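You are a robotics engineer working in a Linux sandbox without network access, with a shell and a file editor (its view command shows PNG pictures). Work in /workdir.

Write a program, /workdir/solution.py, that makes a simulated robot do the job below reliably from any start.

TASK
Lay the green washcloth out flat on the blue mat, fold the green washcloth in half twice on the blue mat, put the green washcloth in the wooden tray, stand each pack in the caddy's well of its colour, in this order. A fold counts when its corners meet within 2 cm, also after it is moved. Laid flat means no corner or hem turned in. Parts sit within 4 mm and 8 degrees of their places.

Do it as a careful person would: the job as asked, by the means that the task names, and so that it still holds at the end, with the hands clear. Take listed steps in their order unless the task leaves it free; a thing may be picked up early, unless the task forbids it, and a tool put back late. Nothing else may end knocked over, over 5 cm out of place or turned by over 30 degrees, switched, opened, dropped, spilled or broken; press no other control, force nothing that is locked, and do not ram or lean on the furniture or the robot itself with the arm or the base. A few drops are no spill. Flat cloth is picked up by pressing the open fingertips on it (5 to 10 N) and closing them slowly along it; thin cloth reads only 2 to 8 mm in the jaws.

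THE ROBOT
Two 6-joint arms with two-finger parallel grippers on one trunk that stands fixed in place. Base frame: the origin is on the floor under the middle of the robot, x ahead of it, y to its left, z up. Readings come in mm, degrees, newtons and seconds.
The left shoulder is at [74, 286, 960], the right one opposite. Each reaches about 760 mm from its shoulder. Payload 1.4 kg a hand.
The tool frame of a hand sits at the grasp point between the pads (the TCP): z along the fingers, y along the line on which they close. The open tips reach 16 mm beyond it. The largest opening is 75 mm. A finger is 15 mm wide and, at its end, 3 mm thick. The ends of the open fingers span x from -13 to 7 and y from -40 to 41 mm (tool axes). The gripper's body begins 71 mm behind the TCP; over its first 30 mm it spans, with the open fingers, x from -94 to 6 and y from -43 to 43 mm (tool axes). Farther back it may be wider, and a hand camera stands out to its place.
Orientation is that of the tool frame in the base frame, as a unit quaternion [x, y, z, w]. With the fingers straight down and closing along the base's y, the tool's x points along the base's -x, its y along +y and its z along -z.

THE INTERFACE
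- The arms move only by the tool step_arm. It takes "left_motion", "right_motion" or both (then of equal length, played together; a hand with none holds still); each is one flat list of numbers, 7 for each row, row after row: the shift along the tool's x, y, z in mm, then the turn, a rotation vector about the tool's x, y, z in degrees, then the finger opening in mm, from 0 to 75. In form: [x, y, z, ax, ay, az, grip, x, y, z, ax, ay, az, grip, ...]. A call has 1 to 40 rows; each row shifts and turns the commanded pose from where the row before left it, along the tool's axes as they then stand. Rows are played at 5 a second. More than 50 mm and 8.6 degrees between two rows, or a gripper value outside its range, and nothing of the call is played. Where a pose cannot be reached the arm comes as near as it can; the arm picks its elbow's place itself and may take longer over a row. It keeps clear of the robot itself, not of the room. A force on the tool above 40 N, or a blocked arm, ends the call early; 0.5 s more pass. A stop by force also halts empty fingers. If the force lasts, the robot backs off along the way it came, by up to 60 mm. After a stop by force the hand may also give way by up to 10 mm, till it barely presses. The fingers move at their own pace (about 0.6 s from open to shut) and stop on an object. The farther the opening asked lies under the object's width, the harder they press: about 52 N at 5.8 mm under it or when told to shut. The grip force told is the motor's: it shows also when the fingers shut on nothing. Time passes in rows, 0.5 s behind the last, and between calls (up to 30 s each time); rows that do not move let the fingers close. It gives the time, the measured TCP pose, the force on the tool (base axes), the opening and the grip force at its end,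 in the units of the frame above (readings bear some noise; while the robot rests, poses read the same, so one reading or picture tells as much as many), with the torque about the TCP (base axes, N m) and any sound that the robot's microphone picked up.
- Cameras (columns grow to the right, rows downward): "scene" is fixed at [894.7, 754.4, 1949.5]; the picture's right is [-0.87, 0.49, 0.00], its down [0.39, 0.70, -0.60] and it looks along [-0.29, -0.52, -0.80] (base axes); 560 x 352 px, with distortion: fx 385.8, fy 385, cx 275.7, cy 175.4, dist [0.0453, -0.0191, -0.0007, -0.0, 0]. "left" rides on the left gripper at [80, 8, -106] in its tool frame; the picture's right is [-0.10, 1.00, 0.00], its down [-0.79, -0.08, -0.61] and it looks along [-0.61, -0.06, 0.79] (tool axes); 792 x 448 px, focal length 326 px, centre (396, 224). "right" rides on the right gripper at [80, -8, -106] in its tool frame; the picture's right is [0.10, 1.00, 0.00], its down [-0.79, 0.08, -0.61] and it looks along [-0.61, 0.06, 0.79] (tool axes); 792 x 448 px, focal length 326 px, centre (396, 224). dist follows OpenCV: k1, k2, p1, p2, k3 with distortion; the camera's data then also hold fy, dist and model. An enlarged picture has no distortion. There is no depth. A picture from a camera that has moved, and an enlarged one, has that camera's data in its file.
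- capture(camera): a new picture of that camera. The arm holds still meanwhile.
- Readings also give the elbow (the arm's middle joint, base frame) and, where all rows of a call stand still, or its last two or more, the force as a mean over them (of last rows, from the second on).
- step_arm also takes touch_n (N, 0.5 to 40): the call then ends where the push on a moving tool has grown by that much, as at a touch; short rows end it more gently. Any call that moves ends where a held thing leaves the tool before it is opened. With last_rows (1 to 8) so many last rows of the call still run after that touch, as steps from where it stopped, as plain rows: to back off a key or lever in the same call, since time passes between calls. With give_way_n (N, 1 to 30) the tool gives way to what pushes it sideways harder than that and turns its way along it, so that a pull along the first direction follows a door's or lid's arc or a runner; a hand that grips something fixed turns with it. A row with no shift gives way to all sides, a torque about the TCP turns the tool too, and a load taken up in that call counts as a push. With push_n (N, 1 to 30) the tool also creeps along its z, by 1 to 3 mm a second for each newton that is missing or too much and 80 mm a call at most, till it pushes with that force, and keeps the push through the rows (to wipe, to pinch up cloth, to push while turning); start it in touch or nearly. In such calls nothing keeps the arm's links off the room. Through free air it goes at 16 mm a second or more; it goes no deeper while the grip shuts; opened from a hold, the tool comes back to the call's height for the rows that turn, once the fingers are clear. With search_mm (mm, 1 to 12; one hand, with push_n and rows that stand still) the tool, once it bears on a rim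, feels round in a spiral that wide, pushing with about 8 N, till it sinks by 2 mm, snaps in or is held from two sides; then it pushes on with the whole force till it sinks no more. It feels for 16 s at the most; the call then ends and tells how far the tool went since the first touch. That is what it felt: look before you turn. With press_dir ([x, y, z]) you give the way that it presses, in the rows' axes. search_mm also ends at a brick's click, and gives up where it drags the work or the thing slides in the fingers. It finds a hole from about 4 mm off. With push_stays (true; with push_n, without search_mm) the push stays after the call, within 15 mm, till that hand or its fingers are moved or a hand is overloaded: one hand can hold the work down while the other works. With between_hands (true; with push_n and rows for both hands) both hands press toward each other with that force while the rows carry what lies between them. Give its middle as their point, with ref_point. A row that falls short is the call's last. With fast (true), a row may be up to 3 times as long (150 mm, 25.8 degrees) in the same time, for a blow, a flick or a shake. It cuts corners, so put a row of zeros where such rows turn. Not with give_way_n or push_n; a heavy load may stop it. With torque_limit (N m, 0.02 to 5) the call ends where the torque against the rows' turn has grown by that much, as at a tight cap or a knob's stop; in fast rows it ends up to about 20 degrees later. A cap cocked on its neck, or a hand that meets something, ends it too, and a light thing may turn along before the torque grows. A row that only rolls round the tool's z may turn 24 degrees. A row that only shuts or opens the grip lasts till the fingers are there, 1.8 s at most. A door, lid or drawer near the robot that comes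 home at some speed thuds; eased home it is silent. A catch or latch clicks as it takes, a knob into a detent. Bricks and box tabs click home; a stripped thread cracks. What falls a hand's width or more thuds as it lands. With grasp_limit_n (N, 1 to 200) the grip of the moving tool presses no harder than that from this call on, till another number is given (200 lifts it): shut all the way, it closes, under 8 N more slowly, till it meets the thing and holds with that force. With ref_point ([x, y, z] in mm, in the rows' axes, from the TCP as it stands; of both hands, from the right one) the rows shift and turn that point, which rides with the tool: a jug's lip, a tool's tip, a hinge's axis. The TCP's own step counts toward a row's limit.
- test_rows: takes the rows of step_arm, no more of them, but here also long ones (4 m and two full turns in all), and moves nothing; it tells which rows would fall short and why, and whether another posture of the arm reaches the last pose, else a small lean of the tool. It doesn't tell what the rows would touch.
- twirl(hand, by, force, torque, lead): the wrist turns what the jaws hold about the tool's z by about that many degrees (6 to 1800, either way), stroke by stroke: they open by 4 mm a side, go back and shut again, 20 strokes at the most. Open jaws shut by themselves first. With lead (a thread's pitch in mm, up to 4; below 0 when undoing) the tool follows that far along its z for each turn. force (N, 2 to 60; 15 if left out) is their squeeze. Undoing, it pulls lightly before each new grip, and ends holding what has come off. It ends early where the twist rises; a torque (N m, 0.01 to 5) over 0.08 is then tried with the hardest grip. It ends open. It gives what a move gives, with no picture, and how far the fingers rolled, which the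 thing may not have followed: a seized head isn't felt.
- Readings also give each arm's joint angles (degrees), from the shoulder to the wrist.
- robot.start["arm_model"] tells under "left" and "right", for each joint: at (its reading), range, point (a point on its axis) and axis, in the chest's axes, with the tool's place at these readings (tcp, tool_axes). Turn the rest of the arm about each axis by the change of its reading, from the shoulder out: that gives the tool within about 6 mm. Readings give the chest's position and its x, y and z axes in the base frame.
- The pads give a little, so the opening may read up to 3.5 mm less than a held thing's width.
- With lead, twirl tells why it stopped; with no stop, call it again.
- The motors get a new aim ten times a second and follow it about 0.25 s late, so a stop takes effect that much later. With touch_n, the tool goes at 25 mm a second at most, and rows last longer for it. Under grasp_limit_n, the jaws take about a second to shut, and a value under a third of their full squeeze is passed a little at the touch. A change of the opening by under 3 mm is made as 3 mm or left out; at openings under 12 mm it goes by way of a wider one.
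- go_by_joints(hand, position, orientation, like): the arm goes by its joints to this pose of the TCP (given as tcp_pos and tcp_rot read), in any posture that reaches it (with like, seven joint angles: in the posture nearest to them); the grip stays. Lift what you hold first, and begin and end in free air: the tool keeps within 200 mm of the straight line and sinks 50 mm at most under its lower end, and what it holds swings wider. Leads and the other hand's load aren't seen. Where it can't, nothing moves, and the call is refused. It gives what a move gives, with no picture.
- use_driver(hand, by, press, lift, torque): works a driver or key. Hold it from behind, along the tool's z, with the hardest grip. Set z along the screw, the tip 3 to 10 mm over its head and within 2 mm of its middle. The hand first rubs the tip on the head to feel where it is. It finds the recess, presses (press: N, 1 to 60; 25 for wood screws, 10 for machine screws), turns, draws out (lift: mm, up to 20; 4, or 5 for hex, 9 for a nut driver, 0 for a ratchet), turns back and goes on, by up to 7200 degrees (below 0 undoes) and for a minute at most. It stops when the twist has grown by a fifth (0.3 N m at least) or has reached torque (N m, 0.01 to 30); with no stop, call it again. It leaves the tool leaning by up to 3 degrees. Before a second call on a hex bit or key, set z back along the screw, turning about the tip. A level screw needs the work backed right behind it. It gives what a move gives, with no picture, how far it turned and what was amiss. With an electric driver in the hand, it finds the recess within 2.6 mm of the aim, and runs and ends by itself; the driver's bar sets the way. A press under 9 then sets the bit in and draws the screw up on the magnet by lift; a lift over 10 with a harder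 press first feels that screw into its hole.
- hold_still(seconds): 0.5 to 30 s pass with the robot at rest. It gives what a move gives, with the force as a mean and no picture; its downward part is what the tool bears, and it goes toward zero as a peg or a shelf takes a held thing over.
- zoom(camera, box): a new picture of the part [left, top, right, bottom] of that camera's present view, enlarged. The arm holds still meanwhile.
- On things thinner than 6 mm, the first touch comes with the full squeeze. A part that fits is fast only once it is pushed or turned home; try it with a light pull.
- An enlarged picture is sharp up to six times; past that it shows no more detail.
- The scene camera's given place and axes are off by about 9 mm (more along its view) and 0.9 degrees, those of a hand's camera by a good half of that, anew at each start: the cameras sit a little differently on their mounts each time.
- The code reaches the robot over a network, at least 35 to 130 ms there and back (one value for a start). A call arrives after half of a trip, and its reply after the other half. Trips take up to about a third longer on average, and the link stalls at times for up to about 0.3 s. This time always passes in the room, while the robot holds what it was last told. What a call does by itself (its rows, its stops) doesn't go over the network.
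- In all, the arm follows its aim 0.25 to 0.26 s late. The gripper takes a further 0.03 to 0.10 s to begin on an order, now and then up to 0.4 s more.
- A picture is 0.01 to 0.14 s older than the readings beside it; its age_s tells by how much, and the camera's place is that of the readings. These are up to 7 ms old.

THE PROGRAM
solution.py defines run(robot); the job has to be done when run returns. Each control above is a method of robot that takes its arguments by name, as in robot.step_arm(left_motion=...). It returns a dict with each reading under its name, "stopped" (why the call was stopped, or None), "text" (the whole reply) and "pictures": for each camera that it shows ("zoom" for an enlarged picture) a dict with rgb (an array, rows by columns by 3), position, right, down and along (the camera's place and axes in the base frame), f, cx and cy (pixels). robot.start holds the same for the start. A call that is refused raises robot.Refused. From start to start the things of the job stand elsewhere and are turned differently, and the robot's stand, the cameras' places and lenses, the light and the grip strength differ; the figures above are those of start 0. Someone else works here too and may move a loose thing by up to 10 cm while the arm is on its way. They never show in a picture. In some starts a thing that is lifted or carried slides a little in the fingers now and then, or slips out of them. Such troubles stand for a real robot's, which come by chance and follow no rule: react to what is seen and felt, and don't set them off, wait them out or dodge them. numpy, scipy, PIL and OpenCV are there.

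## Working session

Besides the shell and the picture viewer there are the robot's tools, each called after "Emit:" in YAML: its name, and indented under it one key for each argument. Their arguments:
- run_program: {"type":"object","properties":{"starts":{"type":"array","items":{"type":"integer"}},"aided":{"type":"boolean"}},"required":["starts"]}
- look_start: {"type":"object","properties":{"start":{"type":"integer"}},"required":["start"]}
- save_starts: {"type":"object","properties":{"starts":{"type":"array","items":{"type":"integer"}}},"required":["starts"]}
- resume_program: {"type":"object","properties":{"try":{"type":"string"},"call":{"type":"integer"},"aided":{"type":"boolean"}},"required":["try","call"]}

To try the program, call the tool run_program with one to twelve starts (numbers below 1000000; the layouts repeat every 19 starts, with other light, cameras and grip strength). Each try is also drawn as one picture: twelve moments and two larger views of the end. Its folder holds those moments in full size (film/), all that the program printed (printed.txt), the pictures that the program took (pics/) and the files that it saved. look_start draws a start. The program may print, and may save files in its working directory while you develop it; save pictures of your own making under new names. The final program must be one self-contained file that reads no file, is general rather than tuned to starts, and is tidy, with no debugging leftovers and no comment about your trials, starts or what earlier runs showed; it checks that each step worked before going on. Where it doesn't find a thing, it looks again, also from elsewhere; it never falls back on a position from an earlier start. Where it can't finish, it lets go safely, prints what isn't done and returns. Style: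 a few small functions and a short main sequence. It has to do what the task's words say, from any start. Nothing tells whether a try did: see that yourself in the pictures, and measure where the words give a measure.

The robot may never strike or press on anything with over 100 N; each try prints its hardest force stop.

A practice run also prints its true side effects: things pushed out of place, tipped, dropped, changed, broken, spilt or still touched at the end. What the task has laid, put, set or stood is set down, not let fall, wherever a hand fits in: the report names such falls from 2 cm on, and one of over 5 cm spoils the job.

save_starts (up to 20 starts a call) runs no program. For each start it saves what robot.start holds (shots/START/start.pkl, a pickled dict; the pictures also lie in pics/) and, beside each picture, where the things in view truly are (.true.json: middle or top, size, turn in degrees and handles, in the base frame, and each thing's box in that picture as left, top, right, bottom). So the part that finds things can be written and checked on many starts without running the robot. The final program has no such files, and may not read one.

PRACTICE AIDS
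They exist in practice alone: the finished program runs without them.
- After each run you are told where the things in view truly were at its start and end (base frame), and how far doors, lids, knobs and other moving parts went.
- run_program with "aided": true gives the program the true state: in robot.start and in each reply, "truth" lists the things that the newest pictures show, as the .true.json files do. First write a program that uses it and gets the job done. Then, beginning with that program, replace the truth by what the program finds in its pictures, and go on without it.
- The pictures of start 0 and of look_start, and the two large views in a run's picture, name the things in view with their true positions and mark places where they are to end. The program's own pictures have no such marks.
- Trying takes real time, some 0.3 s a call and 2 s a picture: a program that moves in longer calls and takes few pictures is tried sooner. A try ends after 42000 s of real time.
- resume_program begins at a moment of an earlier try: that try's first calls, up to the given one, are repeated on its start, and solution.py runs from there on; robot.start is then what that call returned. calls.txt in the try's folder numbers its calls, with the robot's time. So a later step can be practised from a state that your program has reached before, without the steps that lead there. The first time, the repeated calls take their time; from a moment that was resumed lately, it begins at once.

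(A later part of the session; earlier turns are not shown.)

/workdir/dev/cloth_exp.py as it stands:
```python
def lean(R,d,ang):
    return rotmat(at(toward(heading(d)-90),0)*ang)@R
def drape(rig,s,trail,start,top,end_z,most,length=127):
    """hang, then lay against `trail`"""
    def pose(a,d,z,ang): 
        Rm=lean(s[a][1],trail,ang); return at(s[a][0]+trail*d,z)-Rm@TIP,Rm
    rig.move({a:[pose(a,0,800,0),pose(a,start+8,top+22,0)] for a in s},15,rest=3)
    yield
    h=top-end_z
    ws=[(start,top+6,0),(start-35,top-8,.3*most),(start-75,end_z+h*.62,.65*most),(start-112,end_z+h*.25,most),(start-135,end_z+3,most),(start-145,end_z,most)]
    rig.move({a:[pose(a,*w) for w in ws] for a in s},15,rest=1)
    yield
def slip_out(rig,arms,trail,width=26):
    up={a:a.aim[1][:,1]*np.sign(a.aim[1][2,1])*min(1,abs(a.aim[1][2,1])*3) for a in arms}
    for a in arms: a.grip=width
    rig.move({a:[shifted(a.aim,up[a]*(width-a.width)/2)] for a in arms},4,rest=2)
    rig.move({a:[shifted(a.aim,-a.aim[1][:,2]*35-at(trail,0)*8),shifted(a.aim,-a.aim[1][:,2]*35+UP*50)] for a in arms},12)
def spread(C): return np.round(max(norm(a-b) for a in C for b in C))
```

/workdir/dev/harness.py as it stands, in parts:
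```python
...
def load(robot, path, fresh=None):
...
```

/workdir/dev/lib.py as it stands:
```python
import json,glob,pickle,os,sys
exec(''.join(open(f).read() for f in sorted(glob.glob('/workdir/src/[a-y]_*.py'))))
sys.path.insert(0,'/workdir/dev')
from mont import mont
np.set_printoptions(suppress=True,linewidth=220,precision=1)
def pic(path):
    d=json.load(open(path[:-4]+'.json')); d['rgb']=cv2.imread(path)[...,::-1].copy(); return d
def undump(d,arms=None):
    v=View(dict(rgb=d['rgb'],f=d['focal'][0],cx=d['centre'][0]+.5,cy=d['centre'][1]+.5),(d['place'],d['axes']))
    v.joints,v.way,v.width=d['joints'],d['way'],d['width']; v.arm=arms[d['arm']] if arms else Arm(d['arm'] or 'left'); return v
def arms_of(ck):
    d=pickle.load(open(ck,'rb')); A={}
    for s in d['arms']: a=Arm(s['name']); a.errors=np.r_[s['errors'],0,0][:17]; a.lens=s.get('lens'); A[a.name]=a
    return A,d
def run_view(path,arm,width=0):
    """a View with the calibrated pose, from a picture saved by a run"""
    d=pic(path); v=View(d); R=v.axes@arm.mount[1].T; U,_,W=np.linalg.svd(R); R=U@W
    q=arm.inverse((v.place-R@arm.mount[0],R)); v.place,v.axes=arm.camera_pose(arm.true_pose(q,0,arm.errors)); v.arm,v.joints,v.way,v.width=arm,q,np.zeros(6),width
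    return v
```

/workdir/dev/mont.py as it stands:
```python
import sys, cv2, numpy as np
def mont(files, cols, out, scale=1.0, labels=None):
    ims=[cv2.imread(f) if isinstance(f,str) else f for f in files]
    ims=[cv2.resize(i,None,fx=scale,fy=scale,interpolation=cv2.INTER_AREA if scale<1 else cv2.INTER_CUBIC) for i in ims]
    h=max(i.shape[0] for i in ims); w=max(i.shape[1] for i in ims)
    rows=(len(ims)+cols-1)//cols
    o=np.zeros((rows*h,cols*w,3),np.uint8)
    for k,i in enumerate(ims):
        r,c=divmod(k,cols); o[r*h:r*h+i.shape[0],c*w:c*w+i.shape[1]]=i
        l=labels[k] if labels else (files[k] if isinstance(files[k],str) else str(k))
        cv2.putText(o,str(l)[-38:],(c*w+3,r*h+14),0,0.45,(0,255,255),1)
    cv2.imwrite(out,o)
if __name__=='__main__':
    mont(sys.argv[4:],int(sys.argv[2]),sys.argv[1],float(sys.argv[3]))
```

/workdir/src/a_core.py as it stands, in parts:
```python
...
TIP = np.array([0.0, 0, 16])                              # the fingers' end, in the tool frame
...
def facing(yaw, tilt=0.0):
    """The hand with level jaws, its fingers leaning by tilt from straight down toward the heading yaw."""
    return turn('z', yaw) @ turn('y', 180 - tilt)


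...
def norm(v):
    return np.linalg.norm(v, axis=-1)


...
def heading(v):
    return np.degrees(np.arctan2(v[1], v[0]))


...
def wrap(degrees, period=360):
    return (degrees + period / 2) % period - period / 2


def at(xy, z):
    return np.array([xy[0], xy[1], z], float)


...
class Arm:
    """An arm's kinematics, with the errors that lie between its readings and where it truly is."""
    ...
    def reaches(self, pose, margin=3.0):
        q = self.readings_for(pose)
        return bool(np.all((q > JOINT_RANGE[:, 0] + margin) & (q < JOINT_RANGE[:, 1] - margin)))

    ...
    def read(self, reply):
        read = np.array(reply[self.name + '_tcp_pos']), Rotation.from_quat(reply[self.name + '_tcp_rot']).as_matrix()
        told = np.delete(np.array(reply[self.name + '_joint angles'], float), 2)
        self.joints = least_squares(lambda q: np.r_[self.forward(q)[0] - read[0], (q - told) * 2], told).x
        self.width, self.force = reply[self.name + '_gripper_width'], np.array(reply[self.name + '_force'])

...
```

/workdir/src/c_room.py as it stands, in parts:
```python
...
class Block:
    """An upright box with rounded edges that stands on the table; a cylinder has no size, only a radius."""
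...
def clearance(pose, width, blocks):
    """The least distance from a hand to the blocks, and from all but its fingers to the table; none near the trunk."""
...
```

View /tmp/o.png

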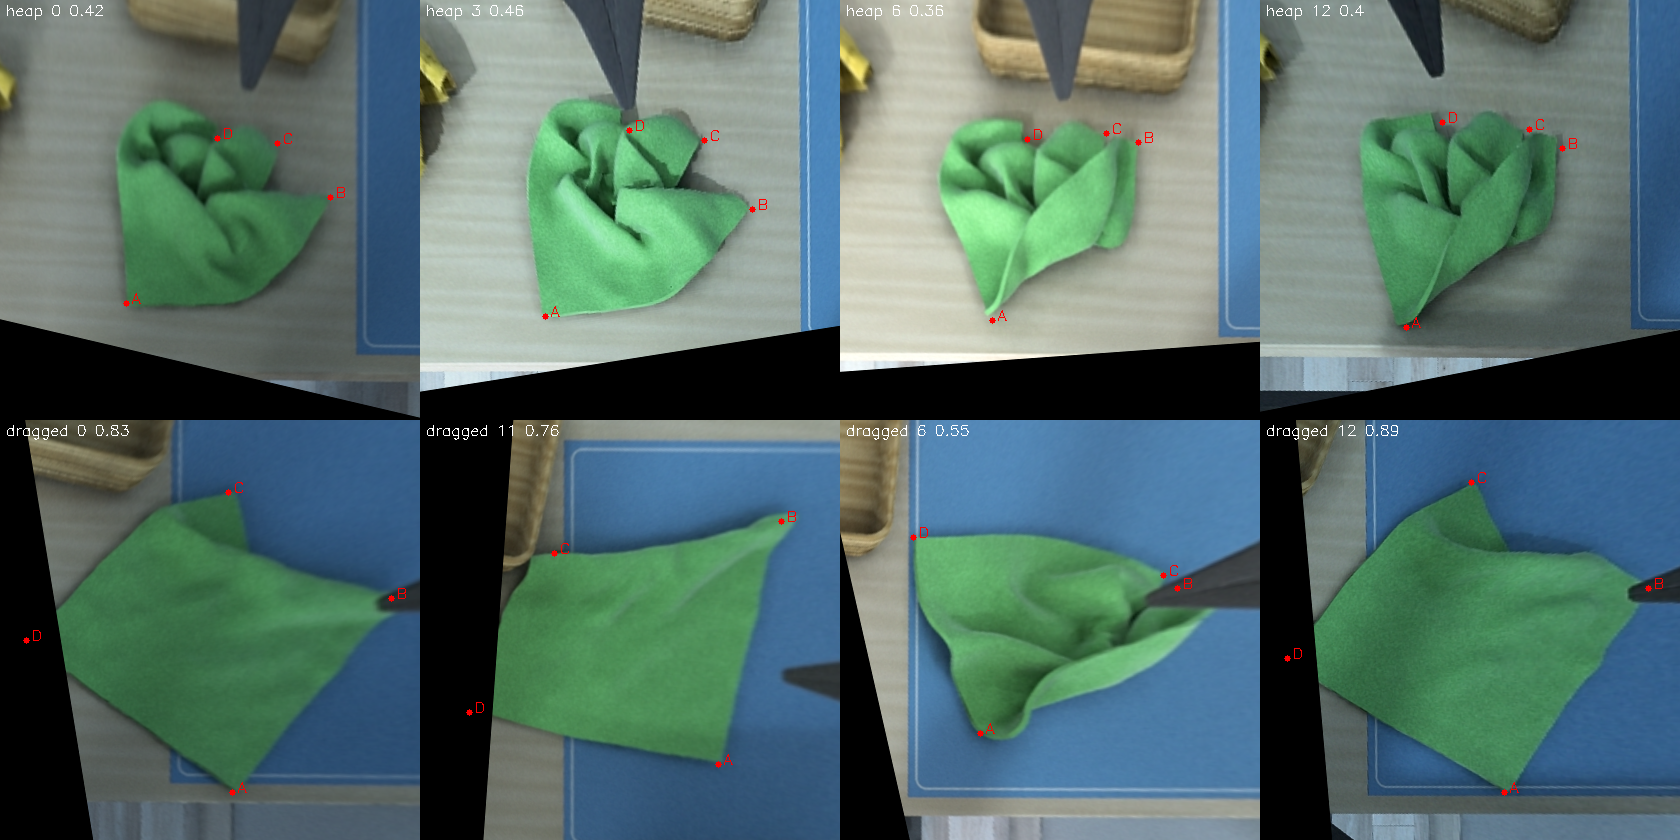

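```bash
cd /workdir && cat > /tmp/t.py <<'E'
exec(open('dev/lib.py').read())
Ls={}
for s in range(19):
    T={}
    for f in glob.glob(f'shots/{s}/pics/*.true.json')+glob.glob(f'shots/{s+19}/pics/*.true.json'):
        j=json.load(open(f)); j=j if isinstance(j,list) else j.get('things',j)
        for t in j: T[t['name']]=t
    m=np.array(T['blue mat']['top'][:2]); t=T['towel basket']; p=np.array(t['top'][:2]); d=p-[60,300]
    packs=[np.array(T[n]['centre'][:2]) for n in T if any(k in n for k in('bottle','can','jar')) and T[n]['centre'][1]<m[1]]
    Ls[s]=dict(mat=m,tray=p,yaw=t['yaw'],packs=packs,corners=np.array(T['green washcloth']['own_corners']))
    print(s,m,'tray',p,'dist %.0f bear %.0f side-bear %.0f'%(norm(d),heading(d),wrap(t['yaw']-heading(d),90)),'pack y',max(q[1] for q in packs)-m[1],'A',Ls[s]['corners'][3][:2],'B',Ls[s]['corners'][2][:2])
pickle.dump(Ls,open('dev/layouts.pkl','wb'))
E
python3 /tmp/t.py
```

```text
0 [ 578. -100.] tray [782. 207.] dist 728 bear -7 side-bear -6 pack y -233.0 A [416. 325.] B [522. 122.]
1 [428. -50.] tray [619. 265.] dist 560 bear -4 side-bear -7 pack y -206.0 A [226. 402.] B [237. 152.]
2 [528.   0.] tray [683. 336.] dist 624 bear 3 side-bear 9 pack y -233.0 A [320. 450.] B [434. 238.]
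3 [528.  50.] tray [742. 369.] dist 685 bear 6 side-bear -18 pack y -279.0 A [347. 500.] B [454. 293.]
4 [428.   0.] tray [646. 323.] dist 586 bear 2 side-bear 4 pack y -250.0 A [214. 500.] B [231. 248.]
5 [428.   0.] tray [630. 315.] dist 570 bear 2 side-bear -24 pack y -245.0 A [243. 442.] B [351. 233.]
6 [528.   0.] tray [672. 320.] dist 612 bear 2 side-bear -7 pack y -239.0 A [333. 421.] B [511. 275.]
7 [528.   0.] tray [681. 336.] dist 622 bear 3 side-bear 11 pack y -221.0 A [353. 431.] B [476. 233.]
8 [528.   0.] tray [759. 311.] dist 699 bear 1 side-bear -27 pack y -211.0 A [360. 471.] B [349. 223.]
9 [ 578. -150.] tray [755. 177.] dist 706 bear -10 side-bear -13 pack y -266.0 A [411. 320.] B [408.  71.]
10 [ 478. -100.] tray [657. 241.] dist 600 bear -6 side-bear -20 pack y -207.0 A [272. 369.] B [385. 157.]
11 [ 378. -100.] tray [571. 219.] dist 517 bear -9 side-bear -3 pack y -240.0 A [169. 332.] B [268. 121.]
12 [478. -50.] tray [685. 274.] dist 626 bear -2 side-bear -21 pack y -226.0 A [267. 372.] B [446. 216.]
13 [428.   0.] tray [557. 354.] dist 500 bear 6 side-bear -2 pack y -226.0 A [230. 444.] B [315. 233.]
14 [528.   0.] tray [735. 336.] dist 676 bear 3 side-bear -3 pack y -236.0 A [373. 481.] B [381. 232.]
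15 [428. -50.] tray [599. 305.] dist 539 bear 1 side-bear -9 pack y -279.0 A [230. 383.] B [352. 184.]
16 [478.   0.] tray [656. 335.] dist 597 bear 3 side-bear -4 pack y -230.0 A [268. 425.] B [399. 230.]
17 [ 528. -100.] tray [761. 214.] dist 706 bear -7 side-bear -23 pack y -212.0 A [364. 400.] B [343. 147.]
18 [ 428. -100.] tray [598. 247.] dist 541 bear -6 side-bear -17 pack y -259.0 A [231. 311.] B [377. 130.]
```

```bash
cd /workdir && ls runs/017_start16 runs/017_start16/pics runs/016_start16 | tr '\n' ' ' | cut -c1-900; grep -h 'CLOTH\|AD' runs/017_start16/log.txt | cut -c1-200; python3 dev/mont.py /tmp/o.png 3 0.66 runs/016_start16/z_a.png runs/017_start16/z_[abcd].png runs/016_start16/z_e.png
```

```text
runs/016_start16: calls.txt ck_fold1.pkl ck_fold2.pkl film film.png log.txt pics printed.txt solution.py z_a.png z_b.png z_c.png z_d.png z_e.png z_f.png  runs/017_start16: calls.txt ck_fold2.pkl film film.png log.txt pics printed.txt solution.py z_a.png z_b.png z_c.png z_d.png  runs/017_start16/pics: 117_scene.json 117_scene.png 118_scene.json 118_scene.png 126_zoom.json 126_zoom.png 127_scene.json 127_scene.png 128_left.json 128_left.png 128_left.png.s.jpg 130_zoom.json 130_zoom.png 131_scene.json 131_scene.png 133_zoom.json 133_zoom.png 134_scene.json 134_scene.png 135_left.json 135_left.png 135_left.png.s.jpg 139_zoom.json 139_zoom.png 140_scene.json 140_scene.png 
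CLOTH  [[499.0, 164.0, 750.0], [521.0, -92.0, 750.0], [513.0, -100.0, 744.0], [500.0, 156.0, 744.0]] 0.52 756.0
CLOTH a [[502.0, 145.0, 751.0], [509.0, -104.0, 756.0], [501.0, -104.0, 744.0], [503.0, 137.0, 744.0]] 0.48 779.0
   AD [-1.  8.] BC [8. 0.] spread 249.0
CLOTH b [[502.0, 145.0, 751.0], [508.0, -6.0, 827.0], [500.0, -16.0, 818.0], [503.0, 137.0, 744.0]] 0.3 865.0
   AD [-1.  8.] BC [ 8. 10.] spread 161.0
CLOTH c [[504.0, 143.0, 751.0], [510.0, 81.0, 771.0], [496.0, 62.0, 769.0], [506.0, 135.0, 744.0]] 0.25 802.0
   AD [-2.  8.] BC [14. 19.] spread 81.0
CLOTH d [[504.0, 143.0, 750.0], [508.0, 146.0, 757.0], [507.0, 132.0, 762.0], [505.0, 135.0, 744.0]] 0.27 770.0
   AD [-1.  8.] BC [ 1. 14.] spread 14.0
```

View /tmp/o.png

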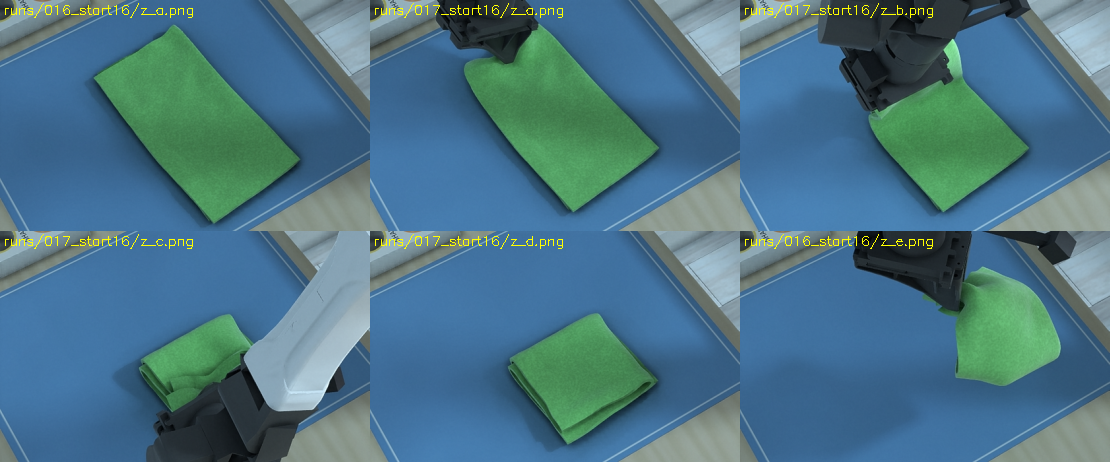

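```bash
cd /workdir && grep tilt runs/017_start16/log.txt; cat > /tmp/t.py <<'E'
exec(open('dev/lib.py').read()); exec(open('dev/cloth_exp.py').read())
L,R=Arm('left'),Arm('right')
def least(a,p,z,yaw,d,ang,bl):
    for t in range(0,50,3):
        Rm=lean(facing(yaw,t),d,ang); pose=(at(p,z)-Rm@TIP,Rm)
        if a.reaches(pose): return t,int(clearance(pose,36,bl))
    return None
for my in (50,0,-50,-100,-150):
  bl=[Block([0,my-185-300],855,(3000,600))]
  for yc in (my+53,my+10,my-30):
    o=[]
    for a,s in ((L,1),(R,1),(R,-1)):
        u=np.array([0,s*1.]); p=np.array([462,yc])-u*107; q=np.array([462,yc])+u*85
        o.append((least(a,p,738,0,-u,0,bl),least(a,q,761,0,-u,50,bl)))
    print(my,yc,'L->left',o[0],'R->left',o[1],'R->right',o[2])
E
python3 /tmp/t.py
```

```text
tilt 21.0
50 103 L->left ((6, 74), (0, 36)) R->left ((3, 75), None) R->right (None, (0, 0))
50 60 L->left ((12, 43), (0, 36)) R->left ((0, 43), None) R->right ((42, 14), (0, -17))
50 20 L->left ((21, 3), (0, 36)) R->left ((0, 3), None) R->right ((30, 45), (0, -40))
0 53 L->left ((12, 72), (0, 36)) R->left ((0, 76), None) R->right ((42, 14), (0, 0))
0 10 L->left ((24, 43), (0, 36)) R->left ((0, 43), None) R->right ((27, 53), (0, -17))
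0 -30 L->left ((33, 3), (0, 36)) R->left ((0, 3), None) R->right ((18, 70), (0, -40))
-50 3 L->left ((24, 60), (0, 36)) R->left ((0, 76), None) R->right ((27, 53), (0, 0))
-50 -40 L->left ((36, 30), (0, 36)) R->left ((0, 43), None) R->right ((15, 71), (0, -17))
-50 -80 L->left (None, (0, 36)) R->left ((0, 3), (48, 4)) R->right ((9, 73), (0, -40))
-100 -47 L->left ((39, 22), (0, 36)) R->left ((0, 76), None) R->right ((15, 71), (0, 0))
-100 -90 L->left (None, (0, 36)) R->left ((0, 43), (45, 9)) R->right ((6, 74), (0, -17))
-100 -130 L->left (None, (0, 36)) R->left ((0, 3), (36, 24)) R->right ((0, 76), (0, -40))
-150 -97 L->left (None, (0, 36)) R->left ((0, 76), (42, 14)) R->right ((6, 74), (0, 0))
-150 -140 L->left (None, (0, 36)) R->left ((0, 43), (33, 26)) R->right ((0, 76), (0, -17))
-150 -180 L->left (None, (0, 36)) R->left ((0, 3), (24, 30)) R->right ((0, 76), (0, -40))
```

```bash
cd /workdir && wc -l src/*.py dev/*.py && cat src/a_core.py
```

```text
   408 src/a_core.py
   181 src/b_calib.py
    91 src/c_room.py
    89 src/c_sight.py
    50 src/d_pinch.py
   218 src/g_packsight.py
   277 src/h_packs.py
    62 dev/base0.py
    60 dev/calfit.py
    47 dev/calmod.py
    18 dev/cloth_exp.py
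    15 dev/colstat.py
    32 dev/e1.py
    23 dev/e10.py
    43 dev/e11.py
    33 dev/e12.py
    16 dev/e13.py
    39 dev/e14.py
    27 dev/e15.py
    25 dev/e16.py
    18 dev/e2.py
    19 dev/e3.py
    16 dev/e4.py
    20 dev/e5.py
    17 dev/e6.py
    36 dev/e7.py
    25 dev/e8.py
    18 dev/e9.py
     8 dev/exp_common.py
    27 dev/fric.py
    74 dev/harness.py
    53 dev/kin.py
    23 dev/kin0.py
    19 dev/lib.py
    28 dev/model1.py
    42 dev/model2.py
    14 dev/mont.py
    19 dev/t_held.py
    25 dev/tipstat.py
  2255 total
"""Flatten, fold and put away a washcloth, then stand six packs in the wells of their colour.

Lengths are in mm and angles in degrees. A pose is a pair (position, rotation matrix) in the base frame.
"""
import itertools

import cv2
import numpy as np
from scipy.ndimage import map_coordinates
from scipy.optimize import least_squares
from scipy.spatial.transform import Rotation

# ---------------------------------------------------------------- the robot and the things

JOINT_RANGE = np.array([[-148, 173], [-88, 118], [28, 175], [-88, 88], [2, 178], [-118, 118]], float)
UPPER_ARM, FOREARM, WRIST, HAND = 264.0, np.array([-60.0, 0, 245]), 74.0, np.array([44.0, 0, 166.3])
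JOINT_LAG = np.array([0.26, 0.8, 0.7, 0.5, 0.4, 0.43])    # how far friction keeps a joint behind its aim
JOINT_PLAY = np.array([0.07, 0.0, 0.04, 0.0, 0.05, 0.0])
# An arm's errors: joint zeros (6), base shift (3), camera shift (3), camera turn (3), base lean (2).
USUAL_ERRORS = np.array([0, 0.9, -0.3] + [0] * 13 + [-0.8])
ERROR_SPREAD = np.array([0.4, 0.6, 0.6, 3, 3, 3, 10, 7, 8, 4, 4, 5, 0.5, 0.5, 0.5, 0.3, 0.3])
TIP = np.array([0.0, 0, 16])                              # the fingers' end, in the tool frame
TABLE = 740.0
MAT_TOP, MAT_SIZE = TABLE + 1, np.array([416.0, 376.0])
UP = np.array([0, 0, 1.0])
PICTURE = np.array([792, 448])


class GiveUp(Exception):
    """A step could not be done."""


# ---------------------------------------------------------------- geometry

def turn(axis, degrees):
    c, s = np.cos(np.radians(degrees)), np.sin(np.radians(degrees))
    return np.array({'x': [[1, 0, 0], [0, c, -s], [0, s, c]],
                     'y': [[c, 0, s], [0, 1, 0], [-s, 0, c]],
                     'z': [[c, -s, 0], [s, c, 0], [0, 0, 1]]}[axis])


def facing(yaw, tilt=0.0):
    """The hand with level jaws, its fingers leaning by tilt from straight down toward the heading yaw."""
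    return turn('z', yaw) @ turn('y', 180 - tilt)


def rotvec(matrix):
    return Rotation.from_matrix(matrix).as_rotvec(degrees=True)


def rotmat(vector):
    return Rotation.from_rotvec(vector, degrees=True).as_matrix()


def norm(v):
    return np.linalg.norm(v, axis=-1)


def unit(v):
    return v / (np.linalg.norm(v, axis=-1, keepdims=True) + 1e-12)


def heading(v):
    return np.degrees(np.arctan2(v[1], v[0]))


def toward(degrees):
    return np.array([np.cos(np.radians(degrees)), np.sin(np.radians(degrees))])


def wrap(degrees, period=360):
    return (degrees + period / 2) % period - period / 2


def at(xy, z):
    return np.array([xy[0], xy[1], z], float)


def shifted(pose, shift):
    return pose[0] + shift, pose[1]


def between(a, b, part):
    return a[0] + (b[0] - a[0]) * part, a[1] @ rotmat(rotvec(a[1].T @ b[1]) * part)


def rows_between(a, b, shift, angle):
    return int(np.ceil(max(norm(b[0] - a[0]) / shift, norm(rotvec(a[1].T @ b[1])) / angle, 1) - 1e-6))


def within_range(q):
    return np.clip(q, JOINT_RANGE[:, 0] + 0.5, JOINT_RANGE[:, 1] - 0.5)


def rectangle(centre, size, yaw):
    corners = np.array([[-1, -1], [1, -1], [1, 1], [-1, 1]]) * np.asarray(size) / 2
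    return np.asarray(centre)[:2] + corners @ turn('z', yaw)[:2, :2].T


# ---------------------------------------------------------------- one arm

class Arm:
    """An arm's kinematics, with the errors that lie between its readings and where it truly is."""

    def __init__(self, name):
        self.name, self.side = name, 1 if name == 'left' else -1
        self.base = np.array([60.0, 300.0 * self.side, 960.0])
        self.errors = USUAL_ERRORS
        self.way = np.zeros(6)          # the way that each joint last turned
        self.lag, self.droop = JOINT_LAG, np.zeros(6)
        along, right = unit(np.array([-0.6095, -0.0605 * self.side, 0.7905])), [-0.0975 * self.side, 0.9952, 0]
        down = unit(np.cross(along, right))
        self.mount = np.array([80.0, 8 * self.side, -106]), np.array([np.cross(down, along), down, along]).T
        self.sightings, self.fingers = [], []
        self.stopped = False
        self.joints = self.sent = self.aim = self.grip = self.width = self.force = self.lens = None

    def links(self, q):
        """Shoulder, elbow and the two wrist points, then the tool's pose."""
        R = turn('z', -self.side * q[0])
        points = [self.base + R[:, 0] * 20]
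        for angle, link in zip(q[1:4], (UP * UPPER_ARM, FOREARM, UP * WRIST)):
            R = R @ turn('y', angle)
            points.append(points[-1] + R @ link)
        R = R @ turn('x', -self.side * (q[4] - 90)) @ turn('z', -self.side * q[5])
        return points, (points[-1] + R @ HAND, R)

    def forward(self, q):
        return self.links(q)[1]

    def inverse(self, pose):
        wrist = pose[0] - pose[1] @ HAND - self.base
        azimuth = heading(wrist)
        R = turn('z', -azimuth) @ pose[1]
        pitch = heading([R[2, 2], R[0, 2]]) % 360
        R = turn('y', -pitch) @ R
        swing = heading([R[2, 2], -R[1, 2]])
        roll = heading((turn('x', -swing) @ R)[:, 0])
        span = np.array([wrist[2], norm(wrist[:2]) - 20]) - WRIST * toward(pitch)
        fore = norm(FOREARM)
        cosine = (span @ span - UPPER_ARM ** 2 - fore ** 2) / (2 * UPPER_ARM * fore)
        bend = np.degrees(np.arccos(np.clip(cosine, -1, 1)))
        shoulder = heading(span) - heading([UPPER_ARM, 0] + fore * toward(bend))
        elbow = bend + heading([FOREARM[2], -FOREARM[0]])
        return np.array([-self.side * azimuth, shoulder, elbow, pitch - shoulder - elbow,
                         90 - self.side * swing, -self.side * roll])

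    def sag(self, q):
        """How far the weight of the hand bends the elbow and the wrist."""
        points, (p, R) = self.links(q)
        out = toward(-self.side * q[0])
        hand = (p + R @ [-35, 0, -90])[:2] @ out
        elbow, wrist = points[1][:2] @ out, points[2][:2] @ out
        return np.array([0, 0, 0.002 * (hand - elbow) + 0.0025 * (wrist - elbow), 0.003 * (hand - wrist), 0, 0])

    def true_pose(self, q, way, errors):
        p, R = self.forward(q + errors[:6] + self.sag(q) - JOINT_PLAY * way)
        lean = turn('x', errors[15]) @ turn('y', errors[16])
        return self.base + errors[6:9] + lean @ (p - self.base), lean @ R

    def camera_mount(self, errors):
        return self.mount[0] + errors[9:12], rotmat(errors[12:15]) @ self.mount[1]

    def camera_pose(self, pose, errors=None):
        place, axes = self.camera_mount(self.errors if errors is None else errors)
        return pose[0] + pose[1] @ place, pose[1] @ axes

    def readings_for(self, pose):
        lean = turn('x', self.errors[15]) @ turn('y', self.errors[16])
        q = self.inverse((self.base + (pose[0] - self.base - self.errors[6:9]) @ lean, lean.T @ pose[1]))
        return q - self.errors[:6] - self.sag(q)

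    def reaches(self, pose, margin=3.0):
        q = self.readings_for(pose)
        return bool(np.all((q > JOINT_RANGE[:, 0] + margin) & (q < JOINT_RANGE[:, 1] - margin)))

    def leaned(self, pose):
        """The pose, leaned outward about the fingertips by as little as brings it within reach."""
        tip = pose[0] + pose[1] @ TIP
        axis = at(toward(self.bearing(tip) - 90), 0)
        for angle in np.arange(0, 70, 0.5):
            R = rotmat(axis * angle) @ pose[1]
            if self.reaches((tip - R @ TIP, R), 2):
                return tip - R @ TIP, R
        raise GiveUp(f'a place is out of the {self.name} hand\'s reach')

    def bearing(self, point):
        return heading(np.asarray(point)[:2] - self.base[:2])

    @property
    def pose(self):
        return self.true_pose(self.joints, self.way, self.errors)

    @property
    def tip(self):
        p, R = self.pose
        return p + R @ TIP

    def read(self, reply):
        read = np.array(reply[self.name + '_tcp_pos']), Rotation.from_quat(reply[self.name + '_tcp_rot']).as_matrix()
        told = np.delete(np.array(reply[self.name + '_joint angles'], float), 2)
        self.joints = least_squares(lambda q: np.r_[self.forward(q)[0] - read[0], (q - told) * 2], told).x
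        self.width, self.force = reply[self.name + '_gripper_width'], np.array(reply[self.name + '_force'])

    def forget_command(self):
        self.sent, self.aim = self.joints.copy(), self.pose

    def row_to(self, q):
        (p0, R0), (p1, R1) = self.forward(self.sent), self.forward(q)
        self.sent = q
        return [*(R0.T @ (p1 - p0)), *rotvec(R0.T @ R1), self.grip]


# ---------------------------------------------------------------- pictures

class View:
    """A picture together with the pose of its camera."""

    def __init__(self, picture, pose=None):
        self.rgb = np.ascontiguousarray(picture['rgb'])
        self.hsv = cv2.cvtColor(cv2.GaussianBlur(self.rgb, (0, 0), 0.8), cv2.COLOR_RGB2HSV)
        self.focal = np.array([picture['f'], picture.get('fy', picture['f'])])
        self.centre = np.array([picture['cx'], picture['cy']]) - 0.5
        self.place, self.axes = pose or (np.array(picture['position']),
                                         np.array([picture['right'], picture['down'], picture['along']]).T)

    def rays(self, pixels):
        """Directions in the camera's own axes."""
        flat = (np.asarray(pixels, float) - self.centre) / self.focal
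        return np.concatenate([flat, np.ones(flat.shape[:-1] + (1,))], -1)

    def on_level(self, pixels, z):
        rays = self.rays(pixels) @ self.axes.T
        return self.place + rays * ((z - self.place[2]) / np.minimum(rays[..., 2:], -1e-3))

    def pixels(self, points):
        local = (np.asarray(points, float) - self.place) @ self.axes
        return local[..., :2] / np.maximum(local[..., 2:], 1e-3) * self.focal + self.centre

    def inside(self, pixels, margin=0):
        return np.all((pixels >= margin) & (pixels <= np.array(self.rgb.shape[1::-1]) - 1 - margin), -1)

    def coloured(self, hue, spread, saturation, value=35):
        off = np.abs(wrap(self.hsv[..., 0].astype(float) - hue, 180))
        return (off <= spread) & (self.hsv[..., 1] >= saturation) & (self.hsv[..., 2] >= value)


def sample(image, pixels):
    return map_coordinates(image.astype(np.float32), [pixels[..., 1], pixels[..., 0]], order=1, mode='nearest')


def morph(mask, operation, size):
    disc = cv2.getStructuringElement(cv2.MORPH_ELLIPSE, (size, size))
    return cv2.morphologyEx(mask.astype(np.uint8), operation, disc) > 0


def outlines(mask, least_area):
    """The outer contours of a mask's blobs, the largest first."""
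    found, _ = cv2.findContours(mask.astype(np.uint8), cv2.RETR_EXTERNAL, cv2.CHAIN_APPROX_NONE)
    return [c[:, 0].astype(float) for c in sorted(found, key=cv2.contourArea, reverse=True)
            if cv2.contourArea(c) >= least_area]


def sharpen_outline(outline, image, reach=4.0):
    """Move each point of an outline to where the image falls most steeply outward; also gives the normals."""
    along = unit(np.roll(outline, -4, 0) - np.roll(outline, 4, 0))
    normals = np.c_[-along[:, 1], along[:, 0]]
    steps = np.arange(-reach, reach + 0.1, 0.25)
    fall = -np.gradient(sample(image, outline[:, None] + normals[:, None] * steps[:, None]), axis=1)
    weight = np.clip(fall - 0.5 * fall.max(1, keepdims=True), 0, None) + 1e-9
    return outline + normals * ((weight @ steps) / weight.sum(1))[:, None], normals


# ---------------------------------------------------------------- moving

class Rig:
    """Both arms, moved in true poses."""

    def __init__(self, robot):
        self.robot = robot
        self.left, self.right = self.arms = Arm('left'), Arm('right')
        for arm in self.arms:
            arm.read(robot.start)
            arm.forget_command()
            arm.grip = min(75.0, arm.width)
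            arm.lens = {key: robot.start['pictures'][arm.name][key] for key in ('f', 'cx', 'cy')}
        self.mat = None     # x, y and yaw
        self.wall = None

    def other(self, arm):
        return self.right if arm is self.left else self.left

    def play(self, rows, **options):
        """Play rows; tells whether all of them ran as given."""
        for first in range(0, len(next(iter(rows.values()))), 40):
            motions = {arm.name + '_motion': [float(x) for row in part[first:first + 40] for x in row]
                       for arm, part in rows.items()}
            self.reply = self.robot.step_arm(**motions, **options)
            for arm in self.arms:
                arm.read(self.reply)
            astray = [arm for arm in rows if first + 40 >= len(rows[arm])
                      and np.abs(arm.sent - arm.joints).max() > 6 and not options]
            if self.reply['stopped'] or 'short' in self.reply['text'] or astray:
                for arm in rows:
                    arm.forget_command()
                    arm.stopped = True
                return False
        return True

    def follow(self, paths, rest=0, **options):
        """Play one row for each set of joint readings, aiming ahead of each joint by its friction."""
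        goals = {}
        for arm, path in paths.items():
            goals[arm], last = [], arm.readings_for(arm.aim)
            for q in map(within_range, path):
                arm.way = np.clip(arm.way + (q - last) / 0.1, -1, 1)
                goals[arm].append(within_range(q + arm.droop + (arm.lag + JOINT_PLAY) * arm.way))
                last = q
            goals[arm] += ([goals[arm][-1]] + [within_range(last + arm.droop + JOINT_PLAY * arm.way)] * rest)[:rest]
            arm.aim = arm.true_pose(last, 0, arm.errors)
        rows = {arm: [] for arm in paths}
        for step in zip(*goals.values()):
            parts = max(rows_between(arm.forward(arm.sent), arm.forward(q), 46, 8) for arm, q in zip(goals, step))
            for arm, q in zip(goals, step):
                rows[arm] += [arm.row_to(q) for q in np.linspace(arm.sent, q, parts + (parts > 1) + 1)[1:]]
        return self.play(rows, **options)

    def move(self, routes, step=25.0, rest=0, **options):
        """Take hands along straight lines through their lists of poses, in step with each other."""
        paths = {arm: [] for arm in routes}
        last = {arm: arm.aim for arm in routes}
        for poses in zip(*routes.values()):
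            goal = dict(zip(routes, poses))
            count = max(rows_between(last[arm], goal[arm], step, 5.5) for arm in routes)
            for arm in routes:
                paths[arm] += [arm.readings_for(arm.leaned(between(last[arm], goal[arm], (k + 1) / count)))
                               for k in range(count)]
            last = goal
        return self.follow(paths, rest, **options)

    def swing(self, goals, step=36.0, rest=2):
        """Take hands to poses by turning their joints evenly, without dipping on the way."""
        for arm in goals:
            self.renew_command(arm)
            arm.lag, arm.droop = JOINT_LAG, np.zeros(6)
        ends = {arm: (arm.readings_for(arm.aim), arm.readings_for(arm.leaned(pose))) for arm, pose in goals.items()}
        count = 1
        for arm, (a, b) in ends.items():
            poses = [arm.forward(q) for q in np.linspace(a, b, 11)]
            for (p0, R0), (p1, R1) in zip(poses, poses[1:]):
                count = max(count, 10 * norm(p1 - p0) / step, 10 * norm(rotvec(R0.T @ R1)) / 5.5)
        paths = {}
        for arm, (a, b) in ends.items():
            path = np.linspace(a, b, int(np.ceil(count)) + 1)
            poses = [arm.true_pose(q, 0, arm.errors) for q in path]
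            floors = np.linspace(poses[0][0][2], poses[-1][0][2], len(poses))
            paths[arm] = [q if pose[0][2] > floor - 1 else arm.readings_for(arm.leaned((at(pose[0], floor), pose[1])))
                          for q, pose, floor in zip(path, poses, floors)][1:]
        return self.follow(paths, rest)

    def renew_command(self, arm):
        """After a stop the robot's own commanded pose is unknown: set it anew."""
        if arm.stopped:
            p, R = arm.forward(arm.sent)
            try:
                arm.read(self.robot.go_by_joints(hand=arm.name, position=p.tolist(),
                                                 orientation=Rotation.from_matrix(R).as_quat().tolist()))
                arm.stopped = False
            except self.robot.Refused:
                pass

    def settle(self, arms, within=1.5, tries=4):
        """Nudge the joints until the fingertips are where they were aimed, learning their friction and load."""
        for _ in range(tries):
            off = [arm for arm in arms if norm(arm.tip - arm.aim[0] - arm.aim[1] @ TIP) > within]
            if not off:
                return True
            rows = {}
            for arm in off:
                miss = np.clip(arm.readings_for(arm.aim) + JOINT_PLAY * arm.way - arm.joints, -0.8, 0.8)
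                arm.droop = np.clip(arm.droop + 0.45 * miss * arm.way ** 2, -1, 1)
                arm.lag = np.clip(arm.lag + 0.45 * miss * arm.way, 0.3 * JOINT_LAG, 1.8 * JOINT_LAG)
                push = np.clip(miss / 0.12, -1, 1) ** 3
                arm.way = np.where(np.abs(push) > 0.5, np.sign(miss), arm.way)
                goal = arm.readings_for(arm.aim) + arm.droop + JOINT_PLAY * arm.way
                rows[arm] = [arm.row_to(within_range(q)) for q in [goal + arm.lag * push] * 3 + [goal]]
            self.play(rows)
        return False

    def set_grip(self, arms, width, rows=1, **options):
        """Bring the jaws to an opening, evenly over so many rows."""
        steps = {arm: np.linspace(arm.grip, width, rows + 1)[1:] for arm in arms}
        for arm in arms:
            arm.grip = width
        sway = 0.6 * (-1) ** np.arange(rows + rows % 2)     # rows that do not move would each wait for the fingers
        return self.play({arm: [[x, 0, 0, 0, 0, 0, w] for x, w in zip([*sway, 0], [*steps[arm], width, width])]
                          for arm in arms}, **options)

    def look(self, arm, box=None):
        if box is None:
            picture = self.robot.capture(camera=arm.name)['pictures'][arm.name]
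        else:
            picture = self.robot.zoom(camera=arm.name, box=[int(x) for x in box])['pictures']['zoom']
        view = View(picture, arm.camera_pose(arm.pose))
        view.arm, view.joints, view.way, view.width = arm, arm.joints.copy(), arm.way.copy(), arm.width
        return view
```

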